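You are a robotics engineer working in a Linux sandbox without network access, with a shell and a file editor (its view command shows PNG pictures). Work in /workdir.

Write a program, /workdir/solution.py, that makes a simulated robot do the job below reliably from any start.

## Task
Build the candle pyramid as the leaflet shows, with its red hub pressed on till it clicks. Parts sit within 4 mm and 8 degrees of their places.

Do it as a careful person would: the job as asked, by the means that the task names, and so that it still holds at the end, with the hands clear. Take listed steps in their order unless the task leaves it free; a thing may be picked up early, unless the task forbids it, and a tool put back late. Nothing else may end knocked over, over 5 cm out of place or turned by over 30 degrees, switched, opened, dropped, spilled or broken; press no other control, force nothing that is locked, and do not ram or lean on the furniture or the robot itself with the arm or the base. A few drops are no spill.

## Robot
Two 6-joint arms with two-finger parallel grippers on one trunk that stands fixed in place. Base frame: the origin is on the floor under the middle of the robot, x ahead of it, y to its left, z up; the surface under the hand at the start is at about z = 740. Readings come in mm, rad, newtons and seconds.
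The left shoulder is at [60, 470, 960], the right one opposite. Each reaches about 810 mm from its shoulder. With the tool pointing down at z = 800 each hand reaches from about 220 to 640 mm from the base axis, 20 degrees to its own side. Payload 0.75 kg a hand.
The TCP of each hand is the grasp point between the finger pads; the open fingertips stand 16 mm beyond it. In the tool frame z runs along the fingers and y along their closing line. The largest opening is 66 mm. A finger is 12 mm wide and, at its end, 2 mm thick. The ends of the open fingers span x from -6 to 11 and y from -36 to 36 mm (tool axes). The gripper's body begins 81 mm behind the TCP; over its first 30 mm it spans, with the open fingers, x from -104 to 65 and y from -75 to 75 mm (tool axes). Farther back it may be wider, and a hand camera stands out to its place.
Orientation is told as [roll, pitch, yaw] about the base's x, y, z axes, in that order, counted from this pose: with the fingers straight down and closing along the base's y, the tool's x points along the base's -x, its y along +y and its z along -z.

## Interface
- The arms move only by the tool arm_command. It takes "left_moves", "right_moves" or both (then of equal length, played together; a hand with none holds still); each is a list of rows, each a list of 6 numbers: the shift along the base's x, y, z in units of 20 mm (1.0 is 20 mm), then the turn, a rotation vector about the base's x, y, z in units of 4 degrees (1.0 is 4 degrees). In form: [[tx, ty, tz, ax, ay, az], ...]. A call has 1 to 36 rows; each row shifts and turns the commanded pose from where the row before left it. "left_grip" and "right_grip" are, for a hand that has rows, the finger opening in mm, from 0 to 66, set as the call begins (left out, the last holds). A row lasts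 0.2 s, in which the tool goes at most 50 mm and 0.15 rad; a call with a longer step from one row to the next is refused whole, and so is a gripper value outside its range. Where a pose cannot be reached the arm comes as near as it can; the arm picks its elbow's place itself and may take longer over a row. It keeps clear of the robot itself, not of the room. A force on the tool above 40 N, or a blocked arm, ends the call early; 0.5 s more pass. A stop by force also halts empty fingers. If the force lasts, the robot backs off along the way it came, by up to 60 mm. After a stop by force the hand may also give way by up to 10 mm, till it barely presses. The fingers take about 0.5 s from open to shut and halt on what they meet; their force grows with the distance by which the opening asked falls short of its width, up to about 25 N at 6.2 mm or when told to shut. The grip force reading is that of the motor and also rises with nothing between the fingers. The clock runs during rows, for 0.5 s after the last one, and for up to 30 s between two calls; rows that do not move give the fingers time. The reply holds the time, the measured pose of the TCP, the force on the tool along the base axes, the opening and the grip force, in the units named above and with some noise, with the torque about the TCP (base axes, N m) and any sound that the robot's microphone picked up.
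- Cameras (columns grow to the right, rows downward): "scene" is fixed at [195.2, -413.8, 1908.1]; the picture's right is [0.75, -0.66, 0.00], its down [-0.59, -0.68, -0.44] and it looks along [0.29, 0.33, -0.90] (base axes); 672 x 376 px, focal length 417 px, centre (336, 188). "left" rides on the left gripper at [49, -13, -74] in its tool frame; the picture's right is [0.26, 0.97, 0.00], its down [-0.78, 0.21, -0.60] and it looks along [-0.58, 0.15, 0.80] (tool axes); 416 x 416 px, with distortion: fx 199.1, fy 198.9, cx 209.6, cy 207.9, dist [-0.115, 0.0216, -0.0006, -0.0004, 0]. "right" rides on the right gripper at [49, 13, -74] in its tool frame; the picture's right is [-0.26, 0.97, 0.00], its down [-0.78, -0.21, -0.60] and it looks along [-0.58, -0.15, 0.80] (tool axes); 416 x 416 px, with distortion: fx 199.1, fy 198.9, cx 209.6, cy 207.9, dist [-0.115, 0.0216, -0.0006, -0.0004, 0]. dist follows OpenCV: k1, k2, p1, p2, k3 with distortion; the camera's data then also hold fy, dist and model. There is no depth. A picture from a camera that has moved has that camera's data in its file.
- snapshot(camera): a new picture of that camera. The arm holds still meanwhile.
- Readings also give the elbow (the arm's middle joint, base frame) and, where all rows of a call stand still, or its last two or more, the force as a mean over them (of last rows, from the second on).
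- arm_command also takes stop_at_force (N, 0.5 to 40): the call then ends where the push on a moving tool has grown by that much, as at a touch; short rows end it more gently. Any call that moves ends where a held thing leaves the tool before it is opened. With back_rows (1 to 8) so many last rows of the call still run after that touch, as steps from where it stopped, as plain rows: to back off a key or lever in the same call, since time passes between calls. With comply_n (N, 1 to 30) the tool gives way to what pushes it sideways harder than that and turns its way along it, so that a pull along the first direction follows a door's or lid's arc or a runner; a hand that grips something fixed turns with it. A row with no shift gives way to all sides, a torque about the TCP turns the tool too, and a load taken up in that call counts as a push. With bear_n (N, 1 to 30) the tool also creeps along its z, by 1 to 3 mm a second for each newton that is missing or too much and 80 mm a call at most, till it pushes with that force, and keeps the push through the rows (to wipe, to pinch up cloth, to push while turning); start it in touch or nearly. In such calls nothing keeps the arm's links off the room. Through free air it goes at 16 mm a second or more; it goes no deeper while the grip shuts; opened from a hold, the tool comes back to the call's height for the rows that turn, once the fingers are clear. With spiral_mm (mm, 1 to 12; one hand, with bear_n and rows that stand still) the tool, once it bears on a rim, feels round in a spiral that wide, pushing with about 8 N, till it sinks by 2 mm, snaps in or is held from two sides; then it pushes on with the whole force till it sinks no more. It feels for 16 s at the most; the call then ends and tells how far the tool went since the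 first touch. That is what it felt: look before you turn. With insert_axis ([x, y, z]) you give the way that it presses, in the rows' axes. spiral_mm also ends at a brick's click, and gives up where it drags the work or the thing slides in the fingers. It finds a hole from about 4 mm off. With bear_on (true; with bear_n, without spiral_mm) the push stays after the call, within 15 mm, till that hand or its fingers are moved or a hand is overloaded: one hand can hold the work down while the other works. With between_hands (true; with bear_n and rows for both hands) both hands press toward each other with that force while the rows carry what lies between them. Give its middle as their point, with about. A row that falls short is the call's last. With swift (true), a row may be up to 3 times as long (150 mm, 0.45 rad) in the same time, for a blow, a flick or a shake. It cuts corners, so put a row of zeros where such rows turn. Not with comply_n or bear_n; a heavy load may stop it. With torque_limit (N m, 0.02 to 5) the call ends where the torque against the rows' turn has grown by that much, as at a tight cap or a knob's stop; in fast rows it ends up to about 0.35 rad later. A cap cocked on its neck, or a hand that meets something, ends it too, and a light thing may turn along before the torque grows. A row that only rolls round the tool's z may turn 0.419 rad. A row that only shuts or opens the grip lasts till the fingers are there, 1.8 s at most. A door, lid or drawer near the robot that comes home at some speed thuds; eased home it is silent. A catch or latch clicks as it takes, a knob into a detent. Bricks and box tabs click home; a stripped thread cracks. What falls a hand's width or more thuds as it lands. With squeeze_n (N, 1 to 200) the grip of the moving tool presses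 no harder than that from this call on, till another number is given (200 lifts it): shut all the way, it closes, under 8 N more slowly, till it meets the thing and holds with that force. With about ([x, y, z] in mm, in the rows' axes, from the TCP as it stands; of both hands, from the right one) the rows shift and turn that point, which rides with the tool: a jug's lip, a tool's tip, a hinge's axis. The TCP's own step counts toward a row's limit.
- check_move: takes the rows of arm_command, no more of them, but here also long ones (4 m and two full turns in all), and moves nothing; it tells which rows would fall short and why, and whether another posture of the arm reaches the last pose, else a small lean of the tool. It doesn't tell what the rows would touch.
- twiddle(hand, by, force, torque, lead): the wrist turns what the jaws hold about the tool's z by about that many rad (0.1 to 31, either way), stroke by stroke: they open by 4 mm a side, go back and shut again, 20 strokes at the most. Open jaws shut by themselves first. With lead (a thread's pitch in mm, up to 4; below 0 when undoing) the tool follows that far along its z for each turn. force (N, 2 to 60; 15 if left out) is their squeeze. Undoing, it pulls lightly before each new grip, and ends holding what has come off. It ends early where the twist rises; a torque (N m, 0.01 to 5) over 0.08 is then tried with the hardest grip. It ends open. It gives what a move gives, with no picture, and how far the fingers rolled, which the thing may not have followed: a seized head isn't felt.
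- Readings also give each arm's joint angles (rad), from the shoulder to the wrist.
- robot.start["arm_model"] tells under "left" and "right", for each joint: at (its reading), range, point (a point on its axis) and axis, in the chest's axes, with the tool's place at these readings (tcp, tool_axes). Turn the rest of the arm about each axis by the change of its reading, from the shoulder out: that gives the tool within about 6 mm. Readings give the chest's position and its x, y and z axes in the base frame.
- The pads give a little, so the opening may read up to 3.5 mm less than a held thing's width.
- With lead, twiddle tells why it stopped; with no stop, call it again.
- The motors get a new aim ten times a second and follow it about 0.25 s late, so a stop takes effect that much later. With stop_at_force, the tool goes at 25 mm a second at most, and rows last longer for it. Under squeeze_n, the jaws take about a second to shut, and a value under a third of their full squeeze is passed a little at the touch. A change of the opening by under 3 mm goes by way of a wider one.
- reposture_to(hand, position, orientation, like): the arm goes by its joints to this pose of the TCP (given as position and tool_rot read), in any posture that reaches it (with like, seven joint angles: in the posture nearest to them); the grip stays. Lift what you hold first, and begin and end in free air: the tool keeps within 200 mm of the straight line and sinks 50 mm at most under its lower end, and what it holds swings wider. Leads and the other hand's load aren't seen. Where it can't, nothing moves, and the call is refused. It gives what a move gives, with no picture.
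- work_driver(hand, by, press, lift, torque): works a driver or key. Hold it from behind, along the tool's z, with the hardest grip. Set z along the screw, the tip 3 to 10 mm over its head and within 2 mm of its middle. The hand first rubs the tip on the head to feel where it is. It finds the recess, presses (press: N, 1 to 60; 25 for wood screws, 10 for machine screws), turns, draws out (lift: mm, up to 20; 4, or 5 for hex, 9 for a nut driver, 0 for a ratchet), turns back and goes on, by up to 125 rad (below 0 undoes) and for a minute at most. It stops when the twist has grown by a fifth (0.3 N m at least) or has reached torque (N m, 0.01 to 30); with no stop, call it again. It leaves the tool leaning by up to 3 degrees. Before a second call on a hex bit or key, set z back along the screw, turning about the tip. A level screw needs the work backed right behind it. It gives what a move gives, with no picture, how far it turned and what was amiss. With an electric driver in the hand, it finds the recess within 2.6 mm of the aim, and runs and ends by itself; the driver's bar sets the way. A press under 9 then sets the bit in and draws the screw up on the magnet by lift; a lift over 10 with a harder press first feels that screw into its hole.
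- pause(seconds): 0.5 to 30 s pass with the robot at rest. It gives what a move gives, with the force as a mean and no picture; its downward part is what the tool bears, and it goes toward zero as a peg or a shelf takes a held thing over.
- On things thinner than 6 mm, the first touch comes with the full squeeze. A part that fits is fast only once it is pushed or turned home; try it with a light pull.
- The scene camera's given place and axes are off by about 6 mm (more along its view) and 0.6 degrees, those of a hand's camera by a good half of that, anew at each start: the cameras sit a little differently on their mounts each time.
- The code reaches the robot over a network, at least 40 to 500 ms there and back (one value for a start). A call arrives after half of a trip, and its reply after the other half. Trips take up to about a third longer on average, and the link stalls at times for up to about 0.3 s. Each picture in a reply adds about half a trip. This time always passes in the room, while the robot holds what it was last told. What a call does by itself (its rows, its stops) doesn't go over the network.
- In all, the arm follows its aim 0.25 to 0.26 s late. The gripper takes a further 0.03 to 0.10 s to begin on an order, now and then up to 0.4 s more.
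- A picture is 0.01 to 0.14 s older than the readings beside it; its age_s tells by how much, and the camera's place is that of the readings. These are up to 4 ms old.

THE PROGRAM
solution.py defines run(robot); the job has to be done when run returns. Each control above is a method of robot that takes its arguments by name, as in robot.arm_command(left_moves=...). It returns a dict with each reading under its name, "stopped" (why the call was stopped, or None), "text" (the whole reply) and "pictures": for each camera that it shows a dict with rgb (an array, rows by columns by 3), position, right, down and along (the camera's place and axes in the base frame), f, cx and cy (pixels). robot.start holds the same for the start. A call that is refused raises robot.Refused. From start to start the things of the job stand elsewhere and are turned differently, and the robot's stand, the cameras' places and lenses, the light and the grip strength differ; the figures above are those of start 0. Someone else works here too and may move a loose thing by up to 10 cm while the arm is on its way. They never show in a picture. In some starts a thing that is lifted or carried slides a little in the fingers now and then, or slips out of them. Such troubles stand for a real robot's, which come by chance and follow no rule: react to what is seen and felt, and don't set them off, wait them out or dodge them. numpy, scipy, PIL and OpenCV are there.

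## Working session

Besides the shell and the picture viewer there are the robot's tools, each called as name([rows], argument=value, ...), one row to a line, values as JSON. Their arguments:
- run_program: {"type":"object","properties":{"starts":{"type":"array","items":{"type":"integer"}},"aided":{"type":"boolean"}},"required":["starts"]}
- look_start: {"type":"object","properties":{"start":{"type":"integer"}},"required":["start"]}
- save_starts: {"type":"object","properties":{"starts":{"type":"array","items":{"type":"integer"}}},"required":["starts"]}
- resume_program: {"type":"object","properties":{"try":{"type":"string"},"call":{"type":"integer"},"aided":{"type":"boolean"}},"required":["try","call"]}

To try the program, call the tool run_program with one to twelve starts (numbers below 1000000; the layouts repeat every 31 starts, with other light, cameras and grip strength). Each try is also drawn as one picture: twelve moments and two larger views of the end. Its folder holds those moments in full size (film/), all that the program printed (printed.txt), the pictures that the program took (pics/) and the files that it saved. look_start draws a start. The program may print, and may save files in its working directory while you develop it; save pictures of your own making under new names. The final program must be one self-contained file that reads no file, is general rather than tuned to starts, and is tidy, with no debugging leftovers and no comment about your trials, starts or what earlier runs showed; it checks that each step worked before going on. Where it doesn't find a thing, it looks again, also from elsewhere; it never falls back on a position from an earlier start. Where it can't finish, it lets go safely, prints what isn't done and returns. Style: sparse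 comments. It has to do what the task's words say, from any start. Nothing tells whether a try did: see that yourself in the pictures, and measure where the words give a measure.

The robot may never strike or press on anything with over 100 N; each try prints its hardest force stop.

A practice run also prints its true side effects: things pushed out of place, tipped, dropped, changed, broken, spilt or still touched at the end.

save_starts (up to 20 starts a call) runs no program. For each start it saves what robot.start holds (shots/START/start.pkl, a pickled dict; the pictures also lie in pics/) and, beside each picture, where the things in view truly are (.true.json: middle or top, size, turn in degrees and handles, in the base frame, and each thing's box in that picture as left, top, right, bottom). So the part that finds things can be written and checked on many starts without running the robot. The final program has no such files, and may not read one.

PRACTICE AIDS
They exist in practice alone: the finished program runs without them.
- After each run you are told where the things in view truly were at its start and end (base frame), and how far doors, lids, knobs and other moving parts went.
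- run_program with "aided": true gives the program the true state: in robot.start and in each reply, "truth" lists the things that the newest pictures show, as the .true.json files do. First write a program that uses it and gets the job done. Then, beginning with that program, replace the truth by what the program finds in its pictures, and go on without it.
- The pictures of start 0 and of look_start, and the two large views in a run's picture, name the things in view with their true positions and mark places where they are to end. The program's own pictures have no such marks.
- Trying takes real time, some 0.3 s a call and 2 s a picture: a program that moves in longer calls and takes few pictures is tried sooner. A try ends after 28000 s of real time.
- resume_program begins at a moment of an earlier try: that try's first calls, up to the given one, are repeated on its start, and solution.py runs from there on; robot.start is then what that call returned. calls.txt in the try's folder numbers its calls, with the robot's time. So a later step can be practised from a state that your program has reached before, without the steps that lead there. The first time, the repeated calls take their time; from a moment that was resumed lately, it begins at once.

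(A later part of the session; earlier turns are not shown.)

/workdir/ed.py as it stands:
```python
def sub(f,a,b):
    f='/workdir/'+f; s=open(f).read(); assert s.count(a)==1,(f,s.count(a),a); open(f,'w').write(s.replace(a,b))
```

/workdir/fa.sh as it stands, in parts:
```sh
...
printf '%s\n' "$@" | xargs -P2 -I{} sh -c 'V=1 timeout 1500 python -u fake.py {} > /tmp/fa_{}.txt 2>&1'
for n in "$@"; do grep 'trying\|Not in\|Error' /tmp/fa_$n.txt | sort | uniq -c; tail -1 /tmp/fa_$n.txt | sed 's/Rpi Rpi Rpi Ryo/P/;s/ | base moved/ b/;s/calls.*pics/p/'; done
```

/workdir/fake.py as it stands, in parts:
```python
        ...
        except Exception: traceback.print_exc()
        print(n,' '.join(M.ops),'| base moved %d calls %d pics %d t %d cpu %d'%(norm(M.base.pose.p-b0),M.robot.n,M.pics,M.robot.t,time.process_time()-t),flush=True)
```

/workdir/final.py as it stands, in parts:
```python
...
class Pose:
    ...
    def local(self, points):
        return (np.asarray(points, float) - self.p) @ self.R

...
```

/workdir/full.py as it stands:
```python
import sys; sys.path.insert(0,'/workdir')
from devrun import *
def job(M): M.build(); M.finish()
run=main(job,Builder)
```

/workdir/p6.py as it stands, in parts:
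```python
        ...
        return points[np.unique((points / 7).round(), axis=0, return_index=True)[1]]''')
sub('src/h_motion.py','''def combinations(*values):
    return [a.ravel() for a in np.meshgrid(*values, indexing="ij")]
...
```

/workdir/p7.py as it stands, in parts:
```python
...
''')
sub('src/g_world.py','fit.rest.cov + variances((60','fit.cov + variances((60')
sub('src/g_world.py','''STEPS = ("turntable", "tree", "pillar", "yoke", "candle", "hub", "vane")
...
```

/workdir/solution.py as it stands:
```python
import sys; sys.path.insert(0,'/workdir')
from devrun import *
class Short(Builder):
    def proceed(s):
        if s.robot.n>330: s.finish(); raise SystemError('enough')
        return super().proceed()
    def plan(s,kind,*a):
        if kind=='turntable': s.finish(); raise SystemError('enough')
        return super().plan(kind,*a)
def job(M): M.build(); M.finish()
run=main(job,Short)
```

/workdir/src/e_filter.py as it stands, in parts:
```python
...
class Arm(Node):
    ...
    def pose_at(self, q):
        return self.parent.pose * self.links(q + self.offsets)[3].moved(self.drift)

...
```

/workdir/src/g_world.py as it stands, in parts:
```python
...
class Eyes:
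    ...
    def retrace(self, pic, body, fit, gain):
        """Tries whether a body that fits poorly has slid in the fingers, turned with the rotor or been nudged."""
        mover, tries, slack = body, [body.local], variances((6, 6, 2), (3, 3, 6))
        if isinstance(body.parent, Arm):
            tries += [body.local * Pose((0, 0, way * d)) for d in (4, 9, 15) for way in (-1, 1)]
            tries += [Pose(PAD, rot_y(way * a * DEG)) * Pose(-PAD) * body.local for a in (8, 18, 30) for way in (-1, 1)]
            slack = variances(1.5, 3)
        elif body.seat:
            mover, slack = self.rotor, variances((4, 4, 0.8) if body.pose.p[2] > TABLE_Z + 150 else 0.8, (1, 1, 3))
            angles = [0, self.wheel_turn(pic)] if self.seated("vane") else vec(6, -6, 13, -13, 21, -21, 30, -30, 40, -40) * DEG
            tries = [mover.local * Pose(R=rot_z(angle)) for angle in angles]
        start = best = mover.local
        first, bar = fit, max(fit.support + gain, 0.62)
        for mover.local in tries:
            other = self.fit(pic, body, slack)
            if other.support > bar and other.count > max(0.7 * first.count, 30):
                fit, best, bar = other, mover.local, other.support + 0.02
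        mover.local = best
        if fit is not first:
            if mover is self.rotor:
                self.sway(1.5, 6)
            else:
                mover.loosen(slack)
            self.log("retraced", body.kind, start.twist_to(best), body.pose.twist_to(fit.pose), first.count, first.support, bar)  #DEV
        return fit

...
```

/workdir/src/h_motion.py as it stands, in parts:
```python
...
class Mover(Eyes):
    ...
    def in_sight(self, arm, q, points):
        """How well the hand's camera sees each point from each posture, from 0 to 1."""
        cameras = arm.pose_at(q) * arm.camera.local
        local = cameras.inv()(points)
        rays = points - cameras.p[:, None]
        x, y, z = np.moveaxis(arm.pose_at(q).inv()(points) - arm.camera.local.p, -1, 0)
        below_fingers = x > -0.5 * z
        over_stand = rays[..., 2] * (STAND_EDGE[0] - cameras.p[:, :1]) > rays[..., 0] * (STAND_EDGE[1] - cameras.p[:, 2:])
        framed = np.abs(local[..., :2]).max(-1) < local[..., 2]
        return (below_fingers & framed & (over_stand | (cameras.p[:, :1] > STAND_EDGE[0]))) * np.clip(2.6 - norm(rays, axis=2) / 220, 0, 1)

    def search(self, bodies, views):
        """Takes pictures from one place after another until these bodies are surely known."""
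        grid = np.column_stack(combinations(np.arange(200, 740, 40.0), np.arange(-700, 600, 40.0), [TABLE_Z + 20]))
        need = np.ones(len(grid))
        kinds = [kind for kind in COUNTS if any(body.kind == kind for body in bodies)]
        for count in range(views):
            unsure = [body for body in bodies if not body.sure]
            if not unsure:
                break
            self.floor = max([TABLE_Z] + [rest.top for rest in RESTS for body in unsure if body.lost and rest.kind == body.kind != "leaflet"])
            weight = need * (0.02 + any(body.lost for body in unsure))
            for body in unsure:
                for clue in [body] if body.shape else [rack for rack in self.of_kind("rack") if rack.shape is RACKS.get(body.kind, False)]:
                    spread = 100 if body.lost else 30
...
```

```bash
cd /workdir && cat src/e_filter.py
```

```text
# ---------------------------------------------------------------- what is known

def variances(mm, degrees):
    return np.diag(np.concatenate([np.broadcast_to(mm, 3), np.broadcast_to(degrees, 3) * DEG]) ** 2)


class Filter:
    """The joint covariance of all nodes."""

    def __init__(self):
        self.nodes, self.cov = [], np.zeros((0, 0))

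    def add(self, node, cov):
        n = len(self.cov)
        self.cov = np.pad(self.cov, (0, len(cov)))
        self.cov[n:, n:] = cov
        self.nodes.append(node)
        return slice(n, len(self.cov))

    def relative(self, camera, node):
        return node.slopes() - lever(node.pose.p - camera.pose.p) @ camera.slopes()

    def spread(self, camera, node):
        slopes = self.relative(camera, node)
        return slopes @ self.cov @ slopes.T

    def update(self, camera, node, fit):
        seen_from, done = camera.pose, np.zeros(len(self.cov))
        ray = fit.pose(node.shape.centre) - seen_from.p
        floor = variances(0.1 + 0.0005 * norm(ray), 0.1)
        floor[:3, :3] += np.outer(ray, ray) * 0.003 ** 2
        to_origin = lever(fit.pose.p - seen_from.p - ray)
        soften = np.linalg.inv(np.eye(6) + fit.weight @ to_origin @ floor @ to_origin.T)
        weight, pull = soften @ fit.weight, soften @ fit.pull
        for _ in range(3):
            back = seen_from * camera.pose.inv()
            slopes = in_axes(back.R) @ self.relative(camera, node)
            gap = (back * node.pose).twist_to(fit.pose) + slopes @ done
            gain = self.cov @ slopes.T @ np.linalg.inv(np.eye(6) + weight @ slopes @ self.cov @ slopes.T)
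            change = gain @ (weight @ gap + pull) - done
            done += change
            for other in self.nodes:
                other.correct(change[other.index])
            if np.abs(slopes[3:] @ change).max() < 0.003:
                break
        self.cov -= gain @ weight @ slopes @ self.cov
        self.cov = (self.cov + self.cov.T) / 2


class Node:
    """Something whose pose relative to its parent is estimated."""

    def __init__(self, known, local, cov, parent=None):
        self.known, self.local, self.parent = known, local, parent
        self.index = known.add(self, cov)

    @property
    def pose(self):
        return self.parent.pose * self.local if self.parent else self.local

    def own_slopes(self):
        return np.eye(6)

    def slopes(self):
        if self.parent:
            R = self.parent.pose.R
            slopes = lever(R @ self.local.p) @ self.parent.slopes()
        else:
            R, slopes = np.eye(3), np.zeros((6, len(self.known.cov)))
        slopes[:, self.index] += in_axes(R) @ self.own_slopes()
        return slopes

    def correct(self, change):
        self.local = self.local.moved(change)

    def loosen(self, cov):
        self.known.cov[self.index, self.index] += cov

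    def put(self, parent, local, cov):
        self.parent, self.local = parent, local
        self.known.cov[self.index], self.known.cov[:, self.index] = 0, 0
        self.loosen(cov)


# ---------------------------------------------------------------- the arms

JOINT_LOW = vec(-3.0, -1.75, 0.45, -2.95, 0.25, -2.95)
JOINT_HIGH = vec(3.0, 1.17, 3.0, 2.95, 2.12, 2.95)
UPPER_ARM, FOREARM, HAND = vec(59.55, 0, 300), 300.0, 199.8
DOWN = np.diag([-1.0, 1, -1])
MOUNTS = {"left": Pose((48.85, -13.1, -73.3), rot(vec(-31.13, -23.98, 72.5) * DEG)),
          "right": Pose((48.2, 12.6, -74.1), rot(vec(-25.68, -33.38, 100.85) * DEG))}


def tool_axes(azimuth, tilt, roll=0.0):
    """The tool leaning from straight down toward an azimuth; with no roll its camera is on the lower side."""
    return rot_z(azimuth) @ rot_y(-np.asarray(tilt)) @ rot_z(roll) @ DOWN


class Arm(Node):
    """The tool's true pose: the read joint angles plus offsets, on a stand of its own, plus a small drift."""
    DRIFT = variances(0.8, 0.15)

    def __init__(self, known, name, reading):
        self.name, self.sign = name, -1 if name == "left" else 1
        self.shoulder = vec(60, -470 * self.sign, 960)
        self.offsets, self.drift = np.zeros(6), np.zeros(6)
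        self.q = self.joints_in(reading)
        cov = np.diag(np.concatenate([(vec(1, 1.2, 1.2, 2.5, 2.5, 2.5) * DEG) ** 2, np.diag(self.DRIFT)]))
        super().__init__(known, None, cov, Node(known, Pose(self.shoulder), variances(5, 0.35)))
        self.camera = Node(known, MOUNTS[name], variances(3, 0.35), self)
        self.held, self.balked = None, []
        self.ready = self.inverse(Pose((330, -500 * self.sign, 1080), tool_axes(0.0, 0.2)))
        # The command leads each joint by its sag, and by its friction in the direction of travel.
        self.sag, self.friction = vec(0, -0.004, -0.015, 0, 0, 0), vec(0.005, 0.014, 0.008, 0.002, 0.003, 0.002)
        self.lead_cov = np.tile(np.diag([0.008, 0.002]) ** 2, (3, 1, 1))
        self.aim, self.way = self.q + self.sag, np.zeros(6)
        self.command = Pose(self.read_pose(self.aim).p, DOWN)
        self.read(reading)

    def links(self, q):
        """Joint frames, elbow, wrist and tool, from the shoulder."""
        q = np.moveaxis(q, -1, 0)
        frames = [rot_z(self.sign * q[0])]
        for axis, angle in ((1, q[1]), (1, q[2]), (2, self.sign * q[3]), (1, q[4]), (2, self.sign * q[5])):
            frames.append(frames[-1] @ spin(axis, angle))
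        elbow = frames[1] @ UPPER_ARM
        wrist = elbow + frames[2][..., 2] * FOREARM
        return frames, elbow, wrist, Pose(wrist + frames[5][..., 2] * HAND, frames[5])

    def read_pose(self, q):
        return self.links(q)[3].shifted(self.shoulder)

    def inverse(self, pose):
        x, y, z = np.moveaxis(pose.p - pose.R[..., 2] * HAND - self.shoulder, -1, 0)
        r, upper, kink = np.hypot(x, y), norm(UPPER_ARM), np.arctan2(UPPER_ARM[0], UPPER_ARM[2])
        bend = np.arccos(np.clip((r * r + z * z - upper ** 2 - FOREARM ** 2) / (2 * upper * FOREARM), -1, 1))
        swing = np.arctan2(y, x)
        lean = np.arctan2(r, z) - np.arctan2(FOREARM * np.sin(bend), upper + FOREARM * np.cos(bend)) - kink
        M = (rot_z(swing) @ rot_y(lean + bend + kink)).swapaxes(-1, -2) @ pose.R
        return np.stack([self.sign * swing, lean, bend + kink, self.sign * np.arctan2(M[..., 1, 2], M[..., 0, 2]),
                         np.arccos(np.clip(M[..., 2, 2], -1, 1)), self.sign * np.arctan2(M[..., 2, 1], -M[..., 2, 0])], -1)

    def solve(self, pose):
        """The joint readings at which the tool truly has this pose."""
        return self.inverse((self.parent.pose.inv() * pose).moved(-self.drift).shifted(self.shoulder)) - self.offsets

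    def pose_at(self, q):
        return self.parent.pose * self.links(q + self.offsets)[3].moved(self.drift)

    def joints_in(self, reading):
        return np.delete(reading[self.name + "_joint angles"], 2)

    def read(self, reading):
        q = self.joints_in(reading)
        keep = np.exp(-norm(q - self.q) - 0.05 * (q != self.q).any())
        rows, cov = slice(self.index.start + 6, self.index.stop), self.known.cov
        cov[rows] *= keep
        cov[:, rows] *= keep
        cov[rows, rows] += (1.003 - keep ** 2) * self.DRIFT
        self.q, self.drift = q, self.drift * keep
        self.width, self.force = reading[self.name + "_width"], np.array(reading[self.name + "_wrist_force"])
        self.correct(np.zeros(12))

    def correct(self, change):
        self.offsets, self.drift = self.offsets + change[:6], self.drift + change[6:]
        self.local = self.links(self.q + self.offsets)[3].moved(self.drift)

    def own_slopes(self):
        frames, elbow, wrist, tool = self.links(self.q + self.offsets)
        axes = np.array([R[:, k] * (self.sign if k == 2 else 1) for R, k in zip(frames, (2, 1, 1, 2, 1, 2))])
        pivots = np.array([0 * elbow, 0 * elbow, elbow, wrist, wrist, wrist])
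        return np.hstack([np.hstack([np.cross(axes, tool.p - pivots), axes]).T, np.eye(6)])

    @property
    def shape(self):
        return fingers(self.width)

    def solids(self, viewer):
        """What this arm, its fingers aside, hides from a camera."""
        frames, elbow, _, _ = self.links(self.q + self.offsets)
        solids = [(hand_body(self.width), self.pose)]
        if viewer != self.name:
            solids += [(CAMERA_BODY, self.pose), (UPPER_LINK, self.parent.pose * Pose(R=frames[1])),
                       (LOWER_LINK, self.parent.pose * Pose(elbow, frames[2]))]
        return solids

    def balls(self, q, width, load=None):
        """Centres and radii of balls that cover the arm, the hand and its load (shape, pose in the tool)."""
        _, elbow, wrist, tool = self.links(q + self.offsets)
        hand = hand_balls(width)
        if load:
            skin = load[1](load[0].skin)
            hand = np.vstack([hand, np.hstack([skin, np.ones((len(skin), 1))])])
        upper, fore = np.linspace(0.7, 1, 3)[:, None], np.linspace(0.15, 1, 7)[:, None]
        centres = np.concatenate([elbow[:, None] * upper, elbow[:, None] + (wrist - elbow)[:, None] * fore, tool(hand[:, :3])], 1)
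        return self.parent.pose(centres), np.concatenate([[55] * 3, [44] * 7, hand[:, 3]])

    def settled(self):
        """Joint angles that give the read place of the tool, or of the part it holds, at the commanded wrist angles.

        The robot solves a command's position exactly but its orientation only roughly, so the readings of single
        joints say little about their lag.
        """
        q = self.aim - self.sag - self.way * self.friction
        tip = self.held.local.p if self.held else np.zeros(3)
        slopes = lever(self.local.R @ tip)[:3] @ self.own_slopes()[:, :3]
        for _ in range(2):
            q[:3] += np.linalg.solve(slopes, self.read_pose(self.q)(tip) - self.read_pose(q)(tip))
        return q

    def rows(self, path):
        """Command rows that take the joints along a path of readings."""
        rows, at = [], self.settled()
        for q in path:
            way = np.sign(q - at) * (np.abs(q - at) > 0.0008)
            at = np.where(way != 0, q, at)
            self.aim = np.where(way != 0, q + self.sag + way * self.friction, self.aim)
            self.way = np.where(way != 0, way, self.way)
            twist = self.command.twist_to(self.read_pose(self.aim))
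            count = int(max(norm(twist[:3]) / 48, norm(twist[3:]) / 0.145)) + 1
            rows += [twist / count / np.repeat([20, 4 * DEG], 3)] * count
            self.command = self.command.moved(twist)
        return rows

    def learn_lead(self, before):
        """After a free move: corrects the large joints' sag and friction by where they came to rest."""
        now = self.settled()
        travel = norm((now - before)[1:5])
        for j, cov in enumerate(self.lead_cov):
            cov += np.diag([0.0008 ** 2 + (0.012 * travel) ** 2, 0.0002 ** 2 + (0.002 * travel) ** 2])
            beyond = self.aim[j] - now[j] - self.sag[j]
            moved = (now[j] - before[j]) * self.way[j] > 0.003
            if moved or abs(beyond) > self.friction[j]:
                slope = vec(1, self.way[j] if moved else np.sign(beyond))
                gain = cov @ slope / (slope @ cov @ slope + 0.0015 ** 2)
                change = gain * (beyond - slope[1] * self.friction[j])
                self.sag[j], self.friction[j] = self.sag[j] + change[0], np.clip(self.friction[j] + change[1], 0.001, 0.025)
                cov -= np.outer(gain, slope @ cov)
```

```bash
cd /workdir && python - <<'E'
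from ed import sub
sub('src/h_motion.py',"        x, y, z = np.moveaxis(arm.pose_at(q).inv()(points) - arm.camera.local.p, -1, 0)","        x, _, z = np.moveaxis(arm.pose_at(q).inv()(points) - arm.camera.local.p, -1, 0)")
sub('src/h_motion.py',"for count in range(views)","for _ in range(views)")
sub('src/g_world.py',"""        start = best = mover.local
""","""        best = mover.local
        start = best  #DEV
""")
sub('src/e_filter.py',"""        self.width, self.force = reading[self.name + "_width"], np.array(reading[self.name + "_wrist_force"])
""","""        self.width = reading[self.name + "_width"]
        self.force = np.array(reading[self.name + "_wrist_force"])  #DEV
""")
E
sleep 100; cat /tmp/fa_all.txt
```

```text
(no output)
```

```bash
cd /workdir && ps aux | grep 'fake.py' | head -3; for n in $(seq 0 30); do grep 'trying\|Not in\|Error' /tmp/fa_$n.txt | sort | uniq -c; tail -1 /tmp/fa_$n.txt | sed 's/Rpi Rpi Rpi Ryo/P/;s/ | base moved/ b/;s/calls.*pics/p/' | cut -c1-200; done
```

```text
agent    13167  0.0  0.0   3660  2404 ?        S    05:00   0:00 xargs -P2 -I{} sh -c V=1 timeout 1500 python -u fake.py {} > /tmp/fa_{}.txt 2>&1
agent    13731  0.0  0.1   5260  4128 ?        S    05:28   0:00 sh -c V=1 timeout 1500 python -u fake.py 30 > /tmp/fa_30.txt 2>&1
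agent    13732  0.0  0.0   7696  3236 ?        S    05:28   0:00 timeout 1500 python -u fake.py 30
0 Lba down Lva* down Rtu Ltr Ltr T100 Ltr P Lca Rca Lca Lca Rhu Lva Lva Lva T40 Lva T-120 Lva T-120 Lva b 63 p 291 t 1094 cpu 62
1 Rba down Lva down Rtu Ltr Rtr T60 Ltr Rva down P Rca Lca Lca Rhu Rva Lva T20 Lva Lva down T60 Lva Lva down T60 Lva Lva down T120 Lva b 36 p 303 t 1195 cpu 87
2 Lva* down Rtu Ltr Rtr Ltr P Lca Rca Lca Lca Rhu Lva Lva Lva T80 Lva Lva T120 Lva b 0 p 280 t 969 cpu 46
3 Lba down Rtu Ltr T40 Ltr Ltr down Ltr P Lca Rca Lca Lca Rhu Lva Lva Lva Lva Lva T-60 Lva b 19 p 287 t 1000 cpu 76
4 Rba down Rva down Rva* down Rtu Rtr Rtr Ltr P Lca Rca Rca Rhu Rva Rva Rva Lva down Rva Lva down Rva Lva down T40 Rva b 62 p 294 t 1127 cpu 124
5 Rba down Lva down Rva* down Rtu Ltr Rtr T40 Ltr P Rca Lca Lca Rhu Rva Rva Lva T60 Lva Lva down Rva Lva down T-160 T-40 Lva b 40 p 295 t 1094 cpu 97
6 Lba down Rva down Lba down Rtu Ltr Ltr T60 Ltr P Lca Rca Lca Lca Rhu Lva Lva Lva Lva T60 Lva T-100 Rva b 98 p 295 t 1050 cpu 76
7 Rva HAND down Lva* down Rva* down Rtu Rtr Ltr T100 Ltr P Lca Lca Rca Rhu Rva Rva Lva Lva down Rva Lva down Rva Lva down T-60 Rva b 0 p 301 t 1099 cpu 147
8 Rba down Rva* down Rva down Rtu Ltr Ltr Rtr P Lca Rca Lca Rhu Rva Rva Lva Lva down Rva Lva down Rva Lva down T60 Rva b 44 p 294 t 1120 cpu 115
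9 Rva down Lva* down Rtu Ltr Ltr T80 Ltr P Lca Rca Lca Lca Rhu Lva Lva Lva Rva Lva T40 Lva b 0 p 287 t 1039 cpu 60
10 Lba down Lva* down Lva* down Lva* down Rtu Ltr Ltr T-20 Ltr P Lca Rca Lca Lca Rhu Lva Lva Lva T60 Lva T60 T-40 Lva Rva* T-140 b 74 p 305 t 1132 cpu 91
11 Lva down SHOVEl Rva down Rtu Rtr Ltr Rtr P Rca Lca Lca Rhu Rva Lva Lva Lva down T-80 Lva T-60 Lva Lva down T-100 Lva b 0 p 288 t 1086 cpu 79
12 Rva down Rba down Rtu Ltr Rtr Ltr P Rca Lca Lca Rhu Rva T-20 Lva T-60 Lva T-40 Lva Lva down T-140 T20 Lva Lva down T-60 Lva b 151 p 292 t 1122 cpu 72
13 Rba down Lva down Rtu Rtr Rtr T40 Ltr P Rca Lca Lca Rhu Lva T-20 Lva T40 Lva T80 Lva T60 Lva Lva down T120 Lva b 37 p 287 t 1110 cpu 70
14 Rva down Lva* down Rtu Rtr Ltr Ltr P Rca Lca Lca Rhu Rva T-20 Lva T80 Lva T60 Lva T80 Lva Lva down Rva b 0 p 282 t 1045 cpu 78
15 Rba down Rtu Ltr Rtr Ltr P Rca Lca Lca Rhu Lva Lva T-40 Lva Lva down T-80 Lva Lva down T-120 Lva Lva down T-60 Lva b 52 p 288 t 1042 cpu 67
16 Lva* down Rva* down Rtu Rtr Ltr T40 Ltr P Lca Rca Lca Lca Rhu Lva Rva Lva T-40 Lva Lva down T-60 Lva T60 Lva b 0 p 297 t 1110 cpu 82
17 Rba down Rtu Rtr Ltr Ltr P Lca Rca Lca Lca Rhu Rva T-20 Rva Lva down Rva Lva down Rva Lva down Lva T180 T40 Lva b 85 p 300 t 1089 cpu 81
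18 Lva* down Rtu Ltr Rtr Ltr P Lca Rca Lca Lca Rhu Lva Lva Lva T40 Lva T60 Lva Lva b 0 p 280 t 955 cpu 66
19 Rtu Ltr Ltr T80 Ltr P Lca Rca Lca Lca Rhu Lva Lva T20 Lva T60 Lva T-120 Lva T-60 Lva b 0 p 281 t 1004 cpu 55
20 Rba down Rtu Rtr Ltr T40 Ltr P Lca Lca Rca Lca Rhu Lva Lva T-60 Lva Lva T-40 Lva T180 T40 Lva b 118 p 287 t 1014 cpu 65
21 Lva* down Rtu Ltr Ltr Rtr P Lca Rca Lca Lca Rhu Lva Lva Rva T-20 Lva T-60 Lva T-120 Lva b 0 p 282 t 1062 cpu 66
22 Rba down Rtu Ltr Ltr T-60 Ltr Lva down P Lca Rca Lca Lca Rhu Lva T-20 Lva Lva T-40 Lva T-40 Lva T120 Lva b 112 p 293 t 1033 cpu 64
23 Lva* down Rtu Ltr Ltr Rtr P Lca Rca Lca Lca Rhu Lva Lva Lva Lva T40 Lva T60 Lva b 0 p 280 t 964 cpu 58
24 Lba down Rtu Ltr Ltr Ltr Rva down P Lca Rca Lca Lca Rhu Lva Lva Lva Lva Rva T-60 Lva b 25 p 284 t 990 cpu 54
25 Rba down Lva* down Lva down Rtu Ltr Ltr Rtr P Lca Rca Lca Lca Rhu Rva T40 Lva T60 Lva T80 Lva T60 Lva T60 Lva b 53 p 298 t 1122 cpu 85
26 Lva* down Rtu Rtr Ltr Ltr P Lca Rca Lca Lca Rhu Lva Lva Lva T20 Lva T40 Lva T40 Lva b 0 p 282 t 956 cpu 59
27 Lva* down Rva* down Rba down Rtu Rtr Ltr T-20 Ltr P Lca Rca Lca Lca Rhu Lva Lva Lva Lva Rva T-40 Lva b 111 p 293 t 1078 cpu 97
28 Rtu Rtr Ltr Ltr P Lca Lca Rca Lca Rhu Lva Lva Lva down T-40 Lva Lva down Rva Lva down T100 Lva Lva down T60 Lva b 0 p 300 t 1114 cpu 75
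29 Rba down SHOVEl Lva* down Rtu Ltr Ltr Rtr P Lca Rca Lca Lca Rhu Lva Lva T-40 Lva Lva Lva down T-40 Lva Lva* down T140 T20 Lva b 121 p 304 t 1110 cpu 83
107 take [ 408. -244.  754.] 0.15 grip [ 2. -3. 64.] 30.0
```

```bash
cd /workdir && cp full.py solution.py && rm -rf src_032 && cp -r src src_032
```

```text
(no output)
```

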